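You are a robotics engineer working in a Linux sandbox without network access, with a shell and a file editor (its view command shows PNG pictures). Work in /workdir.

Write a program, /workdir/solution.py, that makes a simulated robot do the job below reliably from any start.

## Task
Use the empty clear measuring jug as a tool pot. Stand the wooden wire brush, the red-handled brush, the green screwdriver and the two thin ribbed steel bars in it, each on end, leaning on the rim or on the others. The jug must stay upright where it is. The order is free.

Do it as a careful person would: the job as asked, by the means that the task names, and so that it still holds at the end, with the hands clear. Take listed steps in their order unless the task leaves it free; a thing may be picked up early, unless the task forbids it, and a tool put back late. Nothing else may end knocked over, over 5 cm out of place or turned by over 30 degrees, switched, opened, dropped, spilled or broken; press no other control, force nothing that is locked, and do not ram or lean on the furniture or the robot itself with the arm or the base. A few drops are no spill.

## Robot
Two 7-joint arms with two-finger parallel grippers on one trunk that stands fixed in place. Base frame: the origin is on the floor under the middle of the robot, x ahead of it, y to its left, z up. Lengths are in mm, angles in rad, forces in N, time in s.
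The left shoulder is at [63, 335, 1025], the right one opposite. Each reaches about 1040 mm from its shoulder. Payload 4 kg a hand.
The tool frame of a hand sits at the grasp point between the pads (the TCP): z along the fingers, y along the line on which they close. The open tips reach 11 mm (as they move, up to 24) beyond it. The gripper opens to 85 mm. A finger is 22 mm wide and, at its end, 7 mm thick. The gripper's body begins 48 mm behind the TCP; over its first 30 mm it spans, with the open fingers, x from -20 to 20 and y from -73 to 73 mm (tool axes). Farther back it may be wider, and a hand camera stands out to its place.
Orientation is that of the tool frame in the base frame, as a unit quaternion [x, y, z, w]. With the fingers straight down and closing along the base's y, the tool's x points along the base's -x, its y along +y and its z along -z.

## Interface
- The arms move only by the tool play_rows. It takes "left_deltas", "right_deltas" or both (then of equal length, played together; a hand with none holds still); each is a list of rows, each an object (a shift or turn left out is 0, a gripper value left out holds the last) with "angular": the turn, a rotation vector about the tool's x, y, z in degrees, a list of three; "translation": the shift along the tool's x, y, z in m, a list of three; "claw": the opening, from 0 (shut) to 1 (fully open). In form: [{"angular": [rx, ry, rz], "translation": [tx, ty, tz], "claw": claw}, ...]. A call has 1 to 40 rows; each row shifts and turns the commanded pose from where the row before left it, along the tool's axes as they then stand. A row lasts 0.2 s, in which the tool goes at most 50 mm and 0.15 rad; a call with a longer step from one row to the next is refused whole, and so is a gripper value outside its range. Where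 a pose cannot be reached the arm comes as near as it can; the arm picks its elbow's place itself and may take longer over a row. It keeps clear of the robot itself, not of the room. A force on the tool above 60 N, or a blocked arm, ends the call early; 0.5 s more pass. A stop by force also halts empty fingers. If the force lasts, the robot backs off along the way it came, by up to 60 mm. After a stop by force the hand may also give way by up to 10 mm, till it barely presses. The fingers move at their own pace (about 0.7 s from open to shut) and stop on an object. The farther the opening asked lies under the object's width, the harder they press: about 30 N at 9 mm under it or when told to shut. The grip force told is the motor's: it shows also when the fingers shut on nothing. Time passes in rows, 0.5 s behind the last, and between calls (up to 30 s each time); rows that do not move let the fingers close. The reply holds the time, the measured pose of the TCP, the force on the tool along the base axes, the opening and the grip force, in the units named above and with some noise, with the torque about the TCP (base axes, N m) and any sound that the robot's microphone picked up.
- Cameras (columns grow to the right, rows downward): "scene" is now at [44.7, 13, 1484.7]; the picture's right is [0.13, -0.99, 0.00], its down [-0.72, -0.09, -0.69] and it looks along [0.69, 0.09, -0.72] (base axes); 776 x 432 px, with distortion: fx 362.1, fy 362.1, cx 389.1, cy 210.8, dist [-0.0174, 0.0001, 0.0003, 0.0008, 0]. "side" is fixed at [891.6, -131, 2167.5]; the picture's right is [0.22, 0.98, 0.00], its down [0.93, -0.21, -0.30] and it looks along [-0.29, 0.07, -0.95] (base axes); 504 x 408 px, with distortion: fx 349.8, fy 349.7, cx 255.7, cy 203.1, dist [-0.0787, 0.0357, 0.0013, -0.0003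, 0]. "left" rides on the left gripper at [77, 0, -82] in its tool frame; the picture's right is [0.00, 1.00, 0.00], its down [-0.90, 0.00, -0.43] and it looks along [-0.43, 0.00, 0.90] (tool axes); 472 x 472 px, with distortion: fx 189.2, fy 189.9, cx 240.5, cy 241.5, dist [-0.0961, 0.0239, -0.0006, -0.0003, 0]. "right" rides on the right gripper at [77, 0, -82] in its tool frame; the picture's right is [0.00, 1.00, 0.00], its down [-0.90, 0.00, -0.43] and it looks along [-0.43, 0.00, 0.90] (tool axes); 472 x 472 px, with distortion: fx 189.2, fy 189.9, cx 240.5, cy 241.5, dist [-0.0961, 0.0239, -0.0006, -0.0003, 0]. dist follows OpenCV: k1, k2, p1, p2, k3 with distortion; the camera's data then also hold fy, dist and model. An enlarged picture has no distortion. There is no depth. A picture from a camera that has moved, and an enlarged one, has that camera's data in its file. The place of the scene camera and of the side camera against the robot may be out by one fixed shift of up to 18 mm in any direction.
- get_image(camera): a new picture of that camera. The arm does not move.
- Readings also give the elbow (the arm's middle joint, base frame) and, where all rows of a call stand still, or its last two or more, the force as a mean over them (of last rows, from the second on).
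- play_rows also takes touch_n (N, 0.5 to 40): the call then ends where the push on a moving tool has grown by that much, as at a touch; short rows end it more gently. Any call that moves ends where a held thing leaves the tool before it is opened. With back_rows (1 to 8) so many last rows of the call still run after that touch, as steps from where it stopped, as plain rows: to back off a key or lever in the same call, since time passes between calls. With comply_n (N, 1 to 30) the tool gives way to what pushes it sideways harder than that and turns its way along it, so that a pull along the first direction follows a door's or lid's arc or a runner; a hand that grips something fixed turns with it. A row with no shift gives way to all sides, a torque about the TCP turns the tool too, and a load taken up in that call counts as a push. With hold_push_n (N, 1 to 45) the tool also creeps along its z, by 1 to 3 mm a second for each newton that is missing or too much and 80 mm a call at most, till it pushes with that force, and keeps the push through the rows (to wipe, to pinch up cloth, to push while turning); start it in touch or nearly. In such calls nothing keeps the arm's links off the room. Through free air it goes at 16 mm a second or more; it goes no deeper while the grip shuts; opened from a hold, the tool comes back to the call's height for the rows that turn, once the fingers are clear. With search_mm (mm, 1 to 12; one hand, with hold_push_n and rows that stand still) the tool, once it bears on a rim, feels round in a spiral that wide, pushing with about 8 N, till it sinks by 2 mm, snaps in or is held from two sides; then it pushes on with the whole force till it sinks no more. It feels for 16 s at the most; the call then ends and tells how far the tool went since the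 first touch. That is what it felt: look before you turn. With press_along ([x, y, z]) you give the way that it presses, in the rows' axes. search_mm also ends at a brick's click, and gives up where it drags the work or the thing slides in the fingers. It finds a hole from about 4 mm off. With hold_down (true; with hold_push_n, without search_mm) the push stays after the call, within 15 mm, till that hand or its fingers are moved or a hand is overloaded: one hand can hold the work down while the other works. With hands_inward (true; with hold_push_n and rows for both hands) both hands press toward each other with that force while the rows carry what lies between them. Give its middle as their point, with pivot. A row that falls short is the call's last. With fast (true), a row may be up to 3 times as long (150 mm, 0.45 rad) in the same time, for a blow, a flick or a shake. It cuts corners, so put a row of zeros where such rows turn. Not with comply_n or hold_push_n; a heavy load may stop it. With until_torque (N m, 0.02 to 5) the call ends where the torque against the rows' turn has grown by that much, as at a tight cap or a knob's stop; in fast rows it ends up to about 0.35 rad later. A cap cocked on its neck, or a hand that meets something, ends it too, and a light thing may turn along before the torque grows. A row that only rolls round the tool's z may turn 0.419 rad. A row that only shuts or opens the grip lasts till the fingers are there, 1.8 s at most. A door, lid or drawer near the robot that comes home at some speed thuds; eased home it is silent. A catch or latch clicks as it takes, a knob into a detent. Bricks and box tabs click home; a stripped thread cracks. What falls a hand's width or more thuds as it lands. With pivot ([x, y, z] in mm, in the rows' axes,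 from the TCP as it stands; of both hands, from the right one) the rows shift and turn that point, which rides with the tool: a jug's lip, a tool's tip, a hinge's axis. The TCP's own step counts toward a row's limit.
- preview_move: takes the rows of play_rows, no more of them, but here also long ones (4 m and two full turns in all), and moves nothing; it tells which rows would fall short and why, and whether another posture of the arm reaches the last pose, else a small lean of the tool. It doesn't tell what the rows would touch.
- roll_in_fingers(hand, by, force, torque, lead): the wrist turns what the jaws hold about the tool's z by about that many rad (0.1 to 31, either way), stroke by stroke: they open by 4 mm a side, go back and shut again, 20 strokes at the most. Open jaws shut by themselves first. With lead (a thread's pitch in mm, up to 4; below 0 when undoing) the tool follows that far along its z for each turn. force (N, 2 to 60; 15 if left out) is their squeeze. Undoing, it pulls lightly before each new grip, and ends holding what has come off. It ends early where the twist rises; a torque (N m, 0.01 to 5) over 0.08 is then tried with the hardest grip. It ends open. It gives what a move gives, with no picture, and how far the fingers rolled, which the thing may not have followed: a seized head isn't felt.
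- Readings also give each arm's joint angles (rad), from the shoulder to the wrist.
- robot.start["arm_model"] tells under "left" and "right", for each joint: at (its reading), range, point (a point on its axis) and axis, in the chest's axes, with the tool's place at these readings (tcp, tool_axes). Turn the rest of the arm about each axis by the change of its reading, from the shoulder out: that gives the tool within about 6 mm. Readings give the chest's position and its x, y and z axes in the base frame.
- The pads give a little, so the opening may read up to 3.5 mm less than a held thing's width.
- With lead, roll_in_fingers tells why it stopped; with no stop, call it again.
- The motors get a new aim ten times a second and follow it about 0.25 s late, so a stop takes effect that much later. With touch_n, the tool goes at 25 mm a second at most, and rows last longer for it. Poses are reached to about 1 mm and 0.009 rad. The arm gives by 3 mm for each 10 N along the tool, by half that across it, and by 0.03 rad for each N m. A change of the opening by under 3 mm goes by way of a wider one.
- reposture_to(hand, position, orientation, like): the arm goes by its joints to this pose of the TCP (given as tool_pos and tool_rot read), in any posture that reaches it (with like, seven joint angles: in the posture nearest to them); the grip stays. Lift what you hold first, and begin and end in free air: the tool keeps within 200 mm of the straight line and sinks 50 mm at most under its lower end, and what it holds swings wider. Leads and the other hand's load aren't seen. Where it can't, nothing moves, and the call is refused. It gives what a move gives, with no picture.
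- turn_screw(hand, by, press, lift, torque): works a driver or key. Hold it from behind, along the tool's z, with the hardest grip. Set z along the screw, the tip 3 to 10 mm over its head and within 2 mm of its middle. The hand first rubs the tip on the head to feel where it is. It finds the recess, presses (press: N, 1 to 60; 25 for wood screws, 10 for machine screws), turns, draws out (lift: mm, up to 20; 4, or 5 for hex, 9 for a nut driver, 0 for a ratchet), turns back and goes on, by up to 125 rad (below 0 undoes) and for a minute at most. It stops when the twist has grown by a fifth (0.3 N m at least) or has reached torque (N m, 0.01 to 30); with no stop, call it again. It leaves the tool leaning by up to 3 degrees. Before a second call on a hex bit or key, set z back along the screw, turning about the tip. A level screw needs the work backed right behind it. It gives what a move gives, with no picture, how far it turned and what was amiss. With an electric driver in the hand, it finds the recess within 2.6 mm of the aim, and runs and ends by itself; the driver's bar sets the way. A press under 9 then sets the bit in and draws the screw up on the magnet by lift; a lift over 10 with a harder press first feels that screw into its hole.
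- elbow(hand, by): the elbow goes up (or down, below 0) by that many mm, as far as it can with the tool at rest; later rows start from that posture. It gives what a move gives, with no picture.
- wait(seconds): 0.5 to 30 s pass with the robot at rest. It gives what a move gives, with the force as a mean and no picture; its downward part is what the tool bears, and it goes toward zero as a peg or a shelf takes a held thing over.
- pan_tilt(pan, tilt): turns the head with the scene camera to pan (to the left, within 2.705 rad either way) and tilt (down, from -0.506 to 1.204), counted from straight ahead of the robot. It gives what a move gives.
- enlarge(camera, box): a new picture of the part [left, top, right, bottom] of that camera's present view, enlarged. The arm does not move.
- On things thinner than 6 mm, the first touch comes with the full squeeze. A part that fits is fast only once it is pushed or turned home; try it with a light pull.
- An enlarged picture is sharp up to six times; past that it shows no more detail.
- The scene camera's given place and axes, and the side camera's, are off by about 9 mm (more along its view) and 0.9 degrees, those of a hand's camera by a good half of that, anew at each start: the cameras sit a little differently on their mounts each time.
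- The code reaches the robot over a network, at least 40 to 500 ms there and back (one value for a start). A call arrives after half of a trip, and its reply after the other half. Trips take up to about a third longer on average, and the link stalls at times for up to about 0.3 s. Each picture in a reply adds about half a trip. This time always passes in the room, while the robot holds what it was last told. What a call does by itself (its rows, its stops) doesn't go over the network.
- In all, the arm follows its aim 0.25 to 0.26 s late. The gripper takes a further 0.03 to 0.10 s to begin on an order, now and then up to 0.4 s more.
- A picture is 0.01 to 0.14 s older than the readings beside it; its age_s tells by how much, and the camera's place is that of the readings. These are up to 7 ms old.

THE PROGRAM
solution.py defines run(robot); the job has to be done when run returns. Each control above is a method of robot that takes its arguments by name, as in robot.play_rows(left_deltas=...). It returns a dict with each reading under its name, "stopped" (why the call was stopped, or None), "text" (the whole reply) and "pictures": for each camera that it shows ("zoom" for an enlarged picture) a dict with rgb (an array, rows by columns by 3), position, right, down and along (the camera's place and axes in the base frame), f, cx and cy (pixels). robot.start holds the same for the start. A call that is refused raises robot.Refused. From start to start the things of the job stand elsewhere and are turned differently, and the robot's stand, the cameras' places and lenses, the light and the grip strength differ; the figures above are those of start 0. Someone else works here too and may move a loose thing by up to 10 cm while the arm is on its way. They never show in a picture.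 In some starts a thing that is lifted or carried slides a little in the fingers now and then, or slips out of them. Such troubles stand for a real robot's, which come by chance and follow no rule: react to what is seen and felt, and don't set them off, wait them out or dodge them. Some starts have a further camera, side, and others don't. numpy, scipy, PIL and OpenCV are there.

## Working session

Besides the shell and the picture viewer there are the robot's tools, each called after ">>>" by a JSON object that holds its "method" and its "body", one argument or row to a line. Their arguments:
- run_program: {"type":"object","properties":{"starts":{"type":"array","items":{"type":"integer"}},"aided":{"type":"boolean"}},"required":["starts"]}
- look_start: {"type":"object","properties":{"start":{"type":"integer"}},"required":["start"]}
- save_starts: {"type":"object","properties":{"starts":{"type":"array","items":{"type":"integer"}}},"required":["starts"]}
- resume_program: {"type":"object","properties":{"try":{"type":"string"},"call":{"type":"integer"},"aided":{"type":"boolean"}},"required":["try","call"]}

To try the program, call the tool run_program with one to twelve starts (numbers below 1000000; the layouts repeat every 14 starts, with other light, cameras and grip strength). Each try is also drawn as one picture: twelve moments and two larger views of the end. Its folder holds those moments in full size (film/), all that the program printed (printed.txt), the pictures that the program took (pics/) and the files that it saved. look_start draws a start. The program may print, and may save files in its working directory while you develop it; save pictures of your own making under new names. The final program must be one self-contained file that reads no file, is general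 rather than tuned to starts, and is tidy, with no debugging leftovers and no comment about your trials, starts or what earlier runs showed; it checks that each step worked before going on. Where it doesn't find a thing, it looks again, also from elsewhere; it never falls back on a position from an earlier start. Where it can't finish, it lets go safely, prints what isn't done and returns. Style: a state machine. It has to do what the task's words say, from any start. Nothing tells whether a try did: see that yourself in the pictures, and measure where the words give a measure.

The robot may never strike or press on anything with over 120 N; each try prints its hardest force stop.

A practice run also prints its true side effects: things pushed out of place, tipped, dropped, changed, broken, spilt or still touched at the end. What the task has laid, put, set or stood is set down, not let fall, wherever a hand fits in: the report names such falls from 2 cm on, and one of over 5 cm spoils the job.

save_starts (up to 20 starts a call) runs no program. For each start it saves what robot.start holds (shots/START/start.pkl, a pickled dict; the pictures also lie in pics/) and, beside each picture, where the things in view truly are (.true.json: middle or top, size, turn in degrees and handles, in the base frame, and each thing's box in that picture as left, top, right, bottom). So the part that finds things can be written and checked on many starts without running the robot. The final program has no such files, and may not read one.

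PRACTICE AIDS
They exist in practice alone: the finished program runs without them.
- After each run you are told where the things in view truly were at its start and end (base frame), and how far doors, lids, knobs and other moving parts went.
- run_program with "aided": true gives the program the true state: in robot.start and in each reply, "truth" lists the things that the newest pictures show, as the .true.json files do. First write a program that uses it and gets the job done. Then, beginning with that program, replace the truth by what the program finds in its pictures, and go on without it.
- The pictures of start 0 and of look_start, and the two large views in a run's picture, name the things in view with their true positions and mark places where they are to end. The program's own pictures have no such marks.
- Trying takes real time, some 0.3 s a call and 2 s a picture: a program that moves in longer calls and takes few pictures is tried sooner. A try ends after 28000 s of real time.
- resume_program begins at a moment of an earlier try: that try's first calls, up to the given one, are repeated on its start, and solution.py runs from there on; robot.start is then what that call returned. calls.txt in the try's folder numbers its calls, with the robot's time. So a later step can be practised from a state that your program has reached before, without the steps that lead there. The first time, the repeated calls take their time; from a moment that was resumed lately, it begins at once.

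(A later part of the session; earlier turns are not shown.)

```bash
cd /workdir/dev; cat src/60_body.py src/70_job.py
```

```text
# ---------------------------------------------------------------- the robot

class Dropped(Exception):
    """The tool has left the fingers."""


class Blocked(Exception):
    """A move couldn't be made as planned."""


class Refused(Blocked):
    """The robot wouldn't begin a move."""


class Body:
    """The robot's readings, moves and pictures. Each move checks that it got through with its load."""

    def __init__(self, robot):
        self.robot, self.reading = robot, robot.start
        chest = np.array(robot.start["chest position"])
        self.arms = {hand: Arm(robot.start["arm_model"][hand], chest) for hand in HANDS}
        self.loads = dict.fromkeys(HANDS)
        self.lenses = {hand: robot.start["pictures"][hand] for hand in HANDS}
        self.lens_poses = {hand: self.pose(hand) for hand in HANDS}
        self.reading = robot.pan_tilt(pan=0, tilt=0.55)
        self.lenses["scene"] = robot.get_image(camera="scene")["pictures"]["scene"]
        self.mounts = {camera: np.zeros(6) for camera in self.lenses}
        self.bench_colours = {}

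    def pose(self, hand):
        return (np.array(self.reading[hand + "_tool_pos"], float),
                Rotation.from_quat(self.reading[hand + "_tool_rot"]).as_matrix())

    def joints(self, hand):
        return np.array(self.reading[hand + "_joint angles"], float)

    def opening(self, hand):
        return float(np.clip(self.reading[hand + "_width"], 0, 85))

    def hand_and_load(self, hand):
        """The hand and what it holds, as balls in its own axes."""
        return np.vstack([hand_balls(self.opening(hand))] + ([self.loads[hand].balls()] if self.loads[hand] else []))

    def balls(self, hand):
        """The hand and its arm as they stand now."""
        own = hand_balls(self.opening(hand))
        centres, radii = self.arms[hand].balls(self.joints(hand)[None], own)
        return np.vstack([place_points(own[:, :3], *self.pose(hand)), centres[0, len(own):]]), radii

    def outline(self, hand):
        """The same, roughly, as rods of (one end, other end, radius)."""
        (p, R), elbow = self.pose(hand), np.array(self.reading[hand + "_elbow"], float)
        wrist = p - 309 * R[:, 2]
        return (p - 45 * R[:, 2], p + R @ (20, 0, -150), 85), (p, wrist, 50), (wrist, elbow, 55)

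    def call(self, hand, control, /, **arguments):
        """Runs a control; tells whether it was stopped."""
        try:
            self.reading = control(**arguments)
        except self.robot.Refused as refusal:
            raise Refused(str(refusal)) from refusal
        if self.loads[hand] and self.opening(hand) < 0.4 * self.loads[hand].opening:
            raise Dropped
        return bool(self.reading["stopped"])

    def set_fingers(self, hand, opening):
        self.call(hand, self.robot.play_rows, **{hand + "_deltas": [{"claw": float(np.clip(opening / 85, 0, 1))}]})

    def trace(self, hand, places, frames, touch=None):
        """Goes through these poses, a row each. With touch (N) it ends at a touch and tells whether there was one."""
        rows, (p, R) = [], self.pose(hand)
        for place, frame in zip(places, frames):
            rows.append({"translation": (R.T @ (place - p) / 1000).tolist(),
                         "angular": Rotation.from_matrix(R.T @ frame).as_rotvec(degrees=True).tolist()})
            p, R = place, frame
        guard = {"touch_n": touch} if touch else {}
        rows += [] if touch else [{}]
        for first in range(0, len(rows), 40):
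            if self.call(hand, self.robot.play_rows, **{hand + "_deltas": rows[first:first + 40]}, **guard):
                if touch:
                    return True
                raise Blocked(self.reading["stopped"])
        if np.linalg.norm(self.pose(hand)[0] - p) > 12:
            raise Blocked("the hand fell short")
        return False

    def slide(self, hand, p, R=None, step=20, touch=None):
        """A straight move."""
        start, frame = self.pose(hand)
        return self.trace(hand, *line(start, frame, p, frame if R is None else R, step, 0.07), touch)

    def follow(self, hand, route, p, R):
        """Goes through the route's postures to the pose: by the joints or, where that is refused, by rows."""
        arm, corners = self.arms[hand], np.vstack([self.joints(hand), route])
        stops = np.vstack([np.linspace(a, b, int(np.abs(b - a).max()) + 2)[1:] for a, b in itertools.pairwise(corners)])
        stops = np.vstack([stops[:-1][np.abs(stops[:-1, 5]) > 0.2], stops[-1]])
        places, frames = arm.forward(stops)[:2]
        places[-1], frames[-1] = p, R
        for q, place, frame in zip(stops, places, frames):
            try:
                if self.call(hand, self.robot.reposture_to, hand=hand, position=place.tolist(),
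                             orientation=Rotation.from_matrix(frame).as_quat().tolist(), like=q.tolist()):
                    raise Blocked(self.reading["stopped"])
            except Refused:
                self.follow_by_rows(hand, q)
                self.slide(hand, place, frame)

    def follow_by_rows(self, hand, q):
        """Leads the hand along the way that it would take by the joints, as far as the elbow will keep to that way."""
        arm, now = self.arms[hand], self.joints(hand)
        places, frames, joints, _ = arm.forward(np.linspace(now, q, int(np.abs(q - now).sum() / 0.09) + 3))
        elbows = arm.forward(arm.track(now, places[1:], frames[1:]))[2][:, 3]
        count = np.argmax(np.append(np.linalg.norm(elbows - joints[:len(elbows), 3], axis=1) > 70, True))
        self.trace(hand, places[1:count], frames[1:count])
        if count < len(places):
            raise Refused("the elbow can't keep to the way")

    def frame_around(self, camera, points):
        """The part of the camera's picture that holds these points."""
        lens = self.lenses[camera]
        if camera in HANDS:
            (p, R), (then, frame) = self.pose(camera), self.lens_poses[camera]
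            points = then + (points - p) @ R @ frame.T
        size = np.array(lens["rgb"].shape[1::-1])
        d = (points - lens["position"]) @ np.array([lens[k] for k in ("right", "down", "along")]).T
        xy = np.clip(d[:, :2] / np.maximum(d[:, 2:], 1), -1.5, 1.5)
        r2, (k1, k2) = dot(xy, xy)[:, None], lens.get("dist", (0, 0))[:2]
        uv = np.clip([lens["cx"], lens["cy"]] + lens["f"] * xy * (1 + k1 * r2 + k2 * r2 ** 2), 0, size)
        half = size * np.clip((np.ptp(uv, axis=0) / size).max(), 1 / 6, 1) / 2
        middle = np.clip((uv.min(0) + uv.max(0)) / 2, half, size - half)
        return np.concatenate([middle - half, middle + half])

    def look(self, camera, level, points=None, box=None):
        """A close picture of these points, or of this box, with the robot's own arms blanked out."""
        box = [round(edge) for edge in (self.frame_around(camera, points) if box is None else box)]
        view = View(camera, self.robot.enlarge(camera=camera, box=box)["pictures"]["zoom"], self.mounts[camera])
        view.read_colours(level, self.bench_colours.get(camera))
        for hand in HANDS:
            centres, radii = self.balls(hand)
            view.hide(centres, radii + 1)
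        return view



# ---------------------------------------------------------------- the job

class State(Enum):
    SURVEY = auto()
    CHOOSE = auto()
    REACH = auto()
    RAKE = auto()
    GRIP = auto()
    CARRY = auto()
    LOWER = auto()
    RELEASE = auto()
    LAY_DOWN = auto()
    INSPECT = auto()
    SEARCH = auto()
    RECOVER = auto()
    FINISH = auto()


def box_around(middles, reach, top):
    """The corners of a box that stands on each of these points."""
    corners = np.array(list(itertools.product((-reach, reach), (-reach, reach), (0, top))))
    return (np.reshape(middles, (-1, 1, 3)) + corners).reshape(-1, 3)


class Job:
    """The state machine: each state is the method of its name and returns the next state."""
    TOUR = (((530, 110), -10, 65), ((660, 330), -60, 48), ((560, 500), 20, 68))
    MAX_STEPS, MAX_SETBACKS, MAX_ATTEMPTS, MAX_CARRIES, MAX_SEARCHES = 220, 12, 9, 4, 3

    def __init__(self, robot):
        self.body = Body(robot)
        self.level, self.bench, self.jug = 900.0, None, None
        self.tools = [Tool(kind) for kind in (SCREWDRIVER, RED_BRUSH, WIRE_BRUSH, BAR, BAR)]
        self.hand = self.tool = self.grasp = self.postures = self.stand = None
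        self.direct, self.failed_grasps, self.failed_stands = True, [], []
        self.surveys = self.searches = self.carries = self.setbacks = 0

    def run(self):
        state = State.SURVEY
        for _ in range(self.MAX_STEPS):
            if state is State.FINISH:
                break
            state = self.step(state)
        self.finish()

    def step(self, state):
        """Runs one state. A slip, a blocked move or a fit with nothing to go on leads to RECOVER."""
        try:
            return getattr(self, state.name.lower())()
        except Dropped:
            print(f"The {self.tool.kind.name} slipped out of the fingers.")
            self.body.loads[self.hand], self.tool.place, self.searches = None, None, 0
        except (Blocked, ValueError) as reason:
            print(f"The step {state.name} was cut short: {reason}")
            self.setbacks += 1
        return State.RECOVER if self.setbacks < self.MAX_SETBACKS else State.FINISH

    # ------------------------------------------------------------ moving about

    @property
    def hold(self):
        return self.body.loads.get(self.hand)

    def tools_at(self, *places):
        return [tool for tool in self.tools if tool.place in places]

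    def room(self, hand, without=None):
        tools = [tool for tool in self.tools_at("bench", "jug") if tool is not without]
        crown = max([Jug.HEIGHT] + [tool.kind.length + 6 for tool in tools if tool.place == "jug"])
        return Room(self.level, self.bench, self.jug, tools, self.body.outline(OTHER[hand]), crown)

    def margin(self, hand, p, R):
        """How clear of everything the hand, with what it holds, would be at this pose."""
        balls = self.body.hand_and_load(hand)
        return self.room(hand).margins(place_points(balls[:, :3], p, R), balls[:, 3]).min()

    def travel(self, hand, p, R, postures):
        """Takes the hand, with what it holds, to a pose by a way that is clear."""
        body, room, balls = self.body, self.room(hand), self.body.hand_and_load(hand)
        arm, hold, now = body.arms[hand], body.loads[hand], body.joints(hand)
        wrist_stays = now[5] * postures[0][5] > 0
        if wrist_stays and (way := plan_glide(arm, room, body.pose(hand), (p, R), now, postures[0], balls)):
            body.trace(hand, *way)
            if np.abs(body.joints(hand) - postures[0]).max() > 0.35:
                body.follow(hand, postures[:1], p, R)
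            return
        load = hold and hold.foot + hold.axis * hold.tool.kind.balance
        for low, goals in itertools.product((load, None), (postures[:2], postures[1::-1])):
            route = plan_route(arm, room, body.joints(hand), goals, balls, low)
            with contextlib.suppress(Refused):
                if route is not None:
                    return body.follow(hand, route, p, R)
        raise Blocked("there is no clear way")

    def travel_to_any(self, hand, poses, margin, like=None):
        """Goes to the first of these poses that is clear and within reach; tells whether there was one."""
        here, frame = self.body.pose(hand)
        for p, R in poses:
            if self.margin(hand, p, R) < margin:
                continue
            if np.linalg.norm(here - p) < 25 and np.abs(frame - R).max() < 0.1:
                return True
            postures = self.body.arms[hand].postures([(p, R)], self.body.joints(hand) if like is None else like)
            if postures:
                self.travel(hand, p, R, postures if like is None else postures[:1])
                return True
        return False

    def stand_by(self, hand):
        """Puts the hand to its own side of the jug, where its camera watches the jug."""
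        side = HANDS[hand]
        self.travel_to_any(hand, [(self.jug.base + heading(np.radians(side * bearing)) * away + UP * height,
                                   hand_frame(side * (bearing - 180), 11))
                                  for height in (250, 310) for away in (320, 270) for bearing in (122, 110, 135)], 35)

    # ------------------------------------------------------------ looking

    def look(self, cameras, points):
        return [self.body.look(camera, self.level, points) for camera in cameras]

    def look_over_bench(self):
        return [self.body.look("scene", self.level, box_around((750, y, self.level), 230, 100)) for y in (400, 0, -400)]

    def tour(self, shift):
        """Pictures of the whole bench from both hands and from the head."""
        views = []
        for hand, side in HANDS.items():
            for (x, y), bearing, pitch in self.TOUR:
                place = np.array([x + shift, side * y, self.level + 300])
                poses = [(place + UP * lift, hand_frame(side * bearing, pitch - lift / 6)) for lift in (0, 50, 100)]
                if self.travel_to_any(hand, poses, 25):
                    width = self.body.lenses[hand]["rgb"].shape[1]
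                    views.append(self.body.look(hand, self.level, box=width * np.array([0.16, 0.02, 0.84, 0.7])))
        return views + self.look_over_bench()

    def look_at_jug(self):
        points = box_around(self.jug.base, 115, 280)
        if self.hold:
            held = place_points(self.hold.balls()[:, :3], *self.body.pose(self.hand))
            points = np.vstack([points, box_around(held, 25, 25)])
        return self.look(self.body.lenses, points)

    def update_jug(self, views):
        """Follows the jug, and what stands in it, if it has been moved; tells whether it was seen."""
        jug = self.jug
        base, value = fit_jug(views, self.level, jug.base, 130)
        shift = np.linalg.norm(base - jug.base)
        jug.doubted = value < (0.22 if shift < 5 else 0.4 if shift < 15 else 0.8)
        if shift > 2.5 and value > 0.4 and not jug.doubted:
            for tool in self.tools_at("jug"):
                tool.foot = tool.foot + base - jug.base
            jug.base = base
            if shift > 15:
                jug.handle = find_handle(jug, views)
        return not jug.doubted

    def update_lying(self, views):
        """Checks the tools on the bench, then searches it for those that are missing or in doubt."""
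        blank(views, [tool for tool in self.tools_at("jug") if not tool.doubted])
        for tool in self.tools_at("bench"):
            if sightings(tool.kind, tool.foot, tool.axis, views)[0].max() > 0.7:
                pose = fit_lying(tool.kind, tool.foot, tool.axis, views, self.level)[:2]
                if not agreement(tool.kind, *pose, views, 0.5) > 0.55:
                    tool.place = None
                    continue
< truncated lines 311-370 >
...).

        The first of the hands is preferred. Raking is the last resort; None if even that can't be done.
        """
        tool, options, stands = self.tool, [], {}
        extra = {hand: 2 * (hand != hands[0]) for hand in hands}
        for hand, way in itertools.product(hands if direct else (), tool.ways()):
            for cost, grasp, postures in self.grasps(hand, way, standing_grasps(way.kind)):
                key = hand, grasp.s
                if key not in stands and not any(cost > option[0] for option in options):
                    stands[key] = self.plan_stand(hand, grasp.hold(way, *grasp.pose(way, self.level)[:2]))
                if stands.get(key):
                    options.append((cost + stands[key].cost / 3 + extra[hand], (hand, way, grasp, postures, True)))
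        handicap = 6 + 3 * tool.attempts
        if not any(option[0] < handicap for option in options):
            handicap += min(self.takers().values()) if options else 0
            for hand in hands:
                for cost, grasp, postures in itertools.islice(self.grasps(hand, tool, carrying_grasps(tool.kind)), 1):
                    options.append((cost + handicap + extra[hand], (hand, tool, grasp, postures, False)))
        for hand in () if options else hands:
            moves = rakes(tool, self.body.arms[hand], self.room(hand, tool))
            for cost, rake, postures in itertools.islice(self.grasps(hand, tool, moves), 1):
                options.append((cost, (hand, tool, rake, postures, False)))
        return min(options, key=lambda option: option[0], default=(0, None))[1]

    # ------------------------------------------------------------ the states

    def survey(self):
        """Calibrates the cameras, finds the jug and the tools, and maps the rest."""
        self.surveys += 1
        views = self.tour(-40 * (self.surveys - 1))
        self.level = calibrate(views, self.body.mounts, self.level)
        base, value = fit_jug(views, self.level)
        if value < 1.2:
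            return State.SURVEY if self.surveys < self.MAX_SEARCHES else State.FINISH
        for camera in self.body.lenses:
            colours = [view.typical for view in views if view.camera == camera]
            self.body.bench_colours[camera] = np.median(colours, axis=0) if colours else None
        self.jug, self.bench = Jug(base), Bench(views, self.level)
        self.jug.handle = find_handle(self.jug, views)
        self.update_lying(views)
        self.bench.map_clutter(views, self.jug, self.tools_at("bench"))
        return State.CHOOSE

    def choose(self):
        """Picks the next tool and how to take it: to stand it up at once, or to lay it better first."""
        missing = self.jug.doubted or self.tools_at(None)
        if self.searches < (self.MAX_SEARCHES if missing else any(tool.doubted for tool in self.tools)):
            return State.SEARCH
        left = [tool for tool in self.tools_at("bench") if tool.attempts < self.MAX_ATTEMPTS and not self.jug.doubted]
        hemmed = [tool for tool in left[1:] if tool.attempts < 2 and not self.tools_at("jug") and self.hemmed_in(tool)]
        for tool, direct in [(tool, False) for tool in hemmed] + [(tool, True) for tool in left]:
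            self.tool, y = tool, tool.point(tool.kind.balance)[1]
            hands = sorted((hand for hand in HANDS if HANDS[hand] * y > -250), key=lambda hand: -HANDS[hand] * y)
            self.stand_by(OTHER[hands[0]])
            plan = self.plan_taking(hands, direct)
            if plan:
                self.hand, way, self.grasp, self.postures, self.direct = plan
                tool.foot, tool.axis = way.foot, way.axis
                tool.attempts += 1
                return State.REACH
        return State.FINISH

    def reach(self):
        """Goes over the tool and looks whether it still lies there."""
        hand, tool, ends = self.hand, self.tool, self.tool.ends()
        self.stand_by(OTHER[hand])
        p, R, _ = self.grasp.pose(tool, self.level)
        self.body.set_fingers(hand, self.grasp.opening(tool))
        self.travel(hand, p + UP * HOVER, R, self.postures)
        self.update_lying(self.look((hand, "scene"), box_around(ends, 110, 0)))
        if tool.place != "bench" or np.abs(tool.ends() - ends).max() > 20:
            print(f"The {tool.kind.name} isn't where it was.")
            return State.CHOOSE
        return State.RAKE if isinstance(self.grasp, Rake) else State.GRIP

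    def rake(self):
        """Draws a tool that can't be gripped where it lies along the bench, and looks where it has got to."""
        body, hand, tool, way = self.body, self.hand, self.tool, self.grasp.way(self.tool)
        (p, R, _), before = self.grasp.pose(tool, self.level), tool.ends()
        if self.feel_down(p, R):
            body.slide(hand, body.pose(hand)[0] + way * (self.grasp.stroke + 8), R, step=4, touch=8)
            tool.foot = tool.foot + way * max((body.pose(hand)[0] - p) @ way - 8, 0)
            body.slide(hand, body.pose(hand)[0] - 6 * way + 3 * UP, R)
        else:
            self.failed_grasps.append(tool.point(self.grasp.s))
        body.slide(hand, body.pose(hand)[0] + UP * HOVER, R, step=10)
        self.update_lying(self.look((hand, "scene"), box_around([before, tool.ends()], 80, 0)))
        return State.CHOOSE

    def grip(self):
        """Shuts the fingers on the tool, once they are seen to be round it, and lifts it."""
        body, hand, tool, grasp = self.body, self.hand, self.tool, self.grasp
        p, R, _ = grasp.pose(tool, self.level)
        if self.feel_down(p, R) and self.straddles():
            body.set_fingers(hand, 0)
            if max(2, 0.6 * grasp.width(tool) - 2) < body.opening(hand) < grasp.width(tool) + 14:
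                hold = grasp.hold(tool, *body.pose(hand))
                body.loads[hand] = Hold(tool, hold.foot * (1, 0, 1), unit(hold.axis * (1, 0, 1)), body.opening(hand))
                tool.place, self.carries, self.failed_stands = "hand", 0, []
                body.slide(hand, p + UP * HOVER, R, step=10)
                return State.CARRY if self.direct else State.LAY_DOWN
            body.set_fingers(hand, grasp.opening(tool))
        print(f"The {tool.kind.name} couldn't be gripped there.")
        self.failed_grasps.append(tool.point(grasp.s))
        body.slide(hand, p + UP * HOVER, R, step=10)
        self.update_lying(self.look((hand, "scene"), box_around(tool.ends(), 110, 0)))
        return State.CHOOSE

    def feel_down(self, p, R):
        """Lowers the open fingers round the tool, by the feel of the bench; tells whether nothing was in their way."""
        body, hand = self.body, self.hand
        height = lowest_tip(p, R, self.grasp.opening(self.tool)) - self.level
        body.slide(hand, p + UP * HOVER, R)
        touched = (body.slide(hand, p + UP * 8, R, step=4, touch=4)
                   or body.slide(hand, p - UP * (height + 6) * (height < 9), R, step=1.2, touch=2.5))
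        raised = (body.pose(hand)[0][2] - p[2] + height) * touched
        if raised < 6:
            body.slide(hand, p + UP * raised, R)
        return raised < 6

    def straddles(self):
        """Looks whether the tool lies between the open fingers. A view too poor to tell counts as a yes."""
        tool, R = self.tool, self.body.pose(self.hand)[1]
        views = self.look([self.hand], box_around(tool.ends(), 30, 0))
        foot, axis, _ = fit_lying(tool.kind, tool.foot, tool.axis, views, self.level)
        off = foot + axis * self.grasp.s - tool.point(self.grasp.s)
        if agreement(tool.kind, foot, axis, views, 0.15) > 0.45:
            return abs(off @ R[:, 1]) < 9 and abs(off @ axis) < 30
        return tool.attempts > 3 or not agreement(tool.kind, tool.foot, tool.axis, views, 0.15) < 0.08

    def carry(self):
        """Holds the tool upright beside the jug, looks at both, and brings its foot over the chosen spot."""
        hand, side = self.hand, HANDS[self.hand]
        self.carries += 1
        stand = self.carries <= self.MAX_CARRIES and self.plan_stand(hand, self.hold)
        if not stand:
            return State.LAY_DOWN
        spots = [(lift / 60 + away / 100 + abs(bearing - 100) / 60,
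                  stand.p + UP * lift + away * heading(np.radians(side * bearing)))
                 for lift in (70, 130, 190, 260) for away in (140, 180, 220) for bearing in (100, 80, 60, 125)]
        spots.sort(key=lambda spot: spot[0] + max(self.bench.front + 120 - spot[1][0], 0) / 30)
        places = [p for _, p in spots] + [stand.p + stand.rise]
        self.travel_to_any(hand, [(p, stand.R) for p in places], 30, like=stand.postures[0])
        views = self.look_at_jug()
        self.update_hold(views)
        if not self.update_jug(views):
            return State.LAY_DOWN
        if self.failed_stands:
            self.update_standing(views)
        return State.LOWER if self.go_over_jug(stand.R) else State.LAY_DOWN

    def go_over_jug(self, like):
        """Plans how to stand the tool and takes it high over that spot; tells whether there was a way."""
        self.stand = stand = self.plan_stand(self.hand, self.hold, like)
        if stand:
            self.travel(self.hand, stand.p + stand.rise, stand.R, stand.postures)
        return bool(stand)

    def aim(self):
        """Where in the jug the held tool's foot and waist will be."""
        points = self.hold.foot + np.outer((0, Jug.HEIGHT), self.hold.axis)
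        return place_points(points, self.stand.p, self.stand.R) - self.jug.base

    def lower(self):
        """Checks the aim, then lowers the tool till its foot is felt on the jug's floor."""
        body, hand, aimed = self.body, self.hand, self.aim()
        views = self.look_at_jug()
        self.update_hold(views)
        if not self.update_jug(views):
            return State.CARRY
        if np.abs(self.aim() - aimed).max() > 4 and not self.go_over_jug(self.stand.R):
            return State.LAY_DOWN
        p, R, last = self.stand.p, self.stand.R, 15 * unit(self.stand.rise)
        body.slide(hand, p + self.stand.rise, R)
        touched = body.slide(hand, p + last, R, step=3, touch=3) or body.slide(hand, p - last, R, step=1.2, touch=2.5)
        self.follow_hold("hand")
        views = self.look_at_jug()
        self.update_jug(views)
        if not touched or self.tool.foot[2] > self.level + Jug.FLOOR + 8:
            for view in views:
                self.jug.unveil(view)
            blank(views, self.tools_at("jug"))
            self.update_hold(views, wide=False)
        *off, height = self.tool.foot - self.jug.base
        allowance = (8 if touched else 3) + 4 * min(len(self.failed_stands), 2)
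        if np.hypot(*off) < Jug.radius(0) + 5 and height < Jug.FLOOR + allowance:
            return State.RELEASE
        print(f"The {self.tool.kind.name} didn't reach the jug's floor.")
        self.failed_stands.append((p, self.tool.foot))
        body.slide(hand, p + self.stand.rise, R, step=6)
        return State.CARRY

    def release(self):
        """Lets the tool lean on the rim and draws the open hand back."""
        self.open_hand("jug", release_opening(self.hold))
        p, R = self.body.pose(self.hand)
        self.body.slide(self.hand, p - 70 * R[:, 2], step=7)
        self.searches, self.failed_stands = 0, []
        return State.INSPECT

    def open_hand(self, place, opening):
        self.follow_hold(place)
        self.body.loads[self.hand] = None
        self.body.set_fingers(self.hand, opening)

    def lay_down(self):
        """Lays the held tool on a free patch of the bench from which it can be taken better."""
        body, hand = self.body, self.hand
        self.carries = self.MAX_CARRIES
        self.update_hold(self.look(body.lenses, box_around(body.pose(hand)[0] - UP * 180, 230, 260)))
        takers = [(body.arms[taker], cost + 2 * (taker != hand)) for taker, cost in self.takers().items()]
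        plan = plan_laying(self.hold, body.arms[hand], self.room(hand), body.joints(hand), takers)
        if plan is None:
            raise Blocked("there is no free place for the tool")
        p, R, postures = plan
        self.travel(hand, p + UP * HOVER, R, postures)
        if not body.slide(hand, p + UP * 10, R, step=4, touch=5):
            body.slide(hand, p - UP * 25, R, step=1.5, touch=4)
        self.let_go()
        return State.CHOOSE

    def let_go(self):
        """Opens the fingers on the bench and rises."""
        self.open_hand("bench", self.hold.opening + 18)
        self.body.slide(self.hand, self.body.pose(self.hand)[0] + UP * HOVER, step=10)

    def inspect(self):
        """With both hands clear, looks how the jug and the tools in it stand."""
        for hand in HANDS:
            self.stand_by(hand)
        views = self.look_at_jug()
        if self.update_jug(views):
            self.update_standing(views)
        return State.CHOOSE

    def search(self):
        """Looks for everything again: first from where the hands stand by, then from all round."""
        self.searches += 1
        if self.searches == 1:
            for hand in HANDS:
                self.stand_by(hand)
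            views = self.look_over_bench() + self.look(HANDS, box_around(self.jug.base, 400, 0))
        else:
            views = self.tour(60 * (self.searches % 2))
        self.update_jug(views)
        self.update_lying(views)
        return State.INSPECT if self.tools_at(None) else State.CHOOSE

    def recover(self):
        """After a slip or a blocked move: lifts the hand clear and starts afresh."""
        if self.bench is None:
            return State.SURVEY if self.surveys < self.MAX_SEARCHES else State.FINISH
        for _ in range(8 if self.hand else 0):
            p, R = self.body.pose(self.hand)
            if (self.margin(self.hand, p, R) > 15 or not self.body.arms[self.hand].within_reach(p + UP * 40, R)
                    or self.body.slide(self.hand, p + UP * 40, step=4, touch=6)):
                break
        if self.hold:
            return State.CARRY if self.direct else State.LAY_DOWN
        return State.CHOOSE

    def finish(self):
        """Sets down anything still held, takes the hands clear and tells what isn't done."""
        try:
            if self.hold:
                below = np.append(self.body.pose(self.hand)[0][:2], self.level)
                if self.body.slide(self.hand, below, step=3, touch=4):
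                    self.let_go()
            for hand in HANDS if self.jug else ():
                self.stand_by(hand)
        except (Blocked, Dropped, ValueError):
            print("A hand couldn't be taken clear.")
        left = [tool.kind.name for tool in self.tools if tool.place != "jug"]
        if self.jug is None or self.jug.doubted:
            print("Not done: the jug isn't seen standing.")
        elif left:
            print(f"Not done: not in the jug: {', '.join(left)}.")
        else:
            print("All five tools stand in the jug.")


def run(robot):
    Job(robot).run()
```

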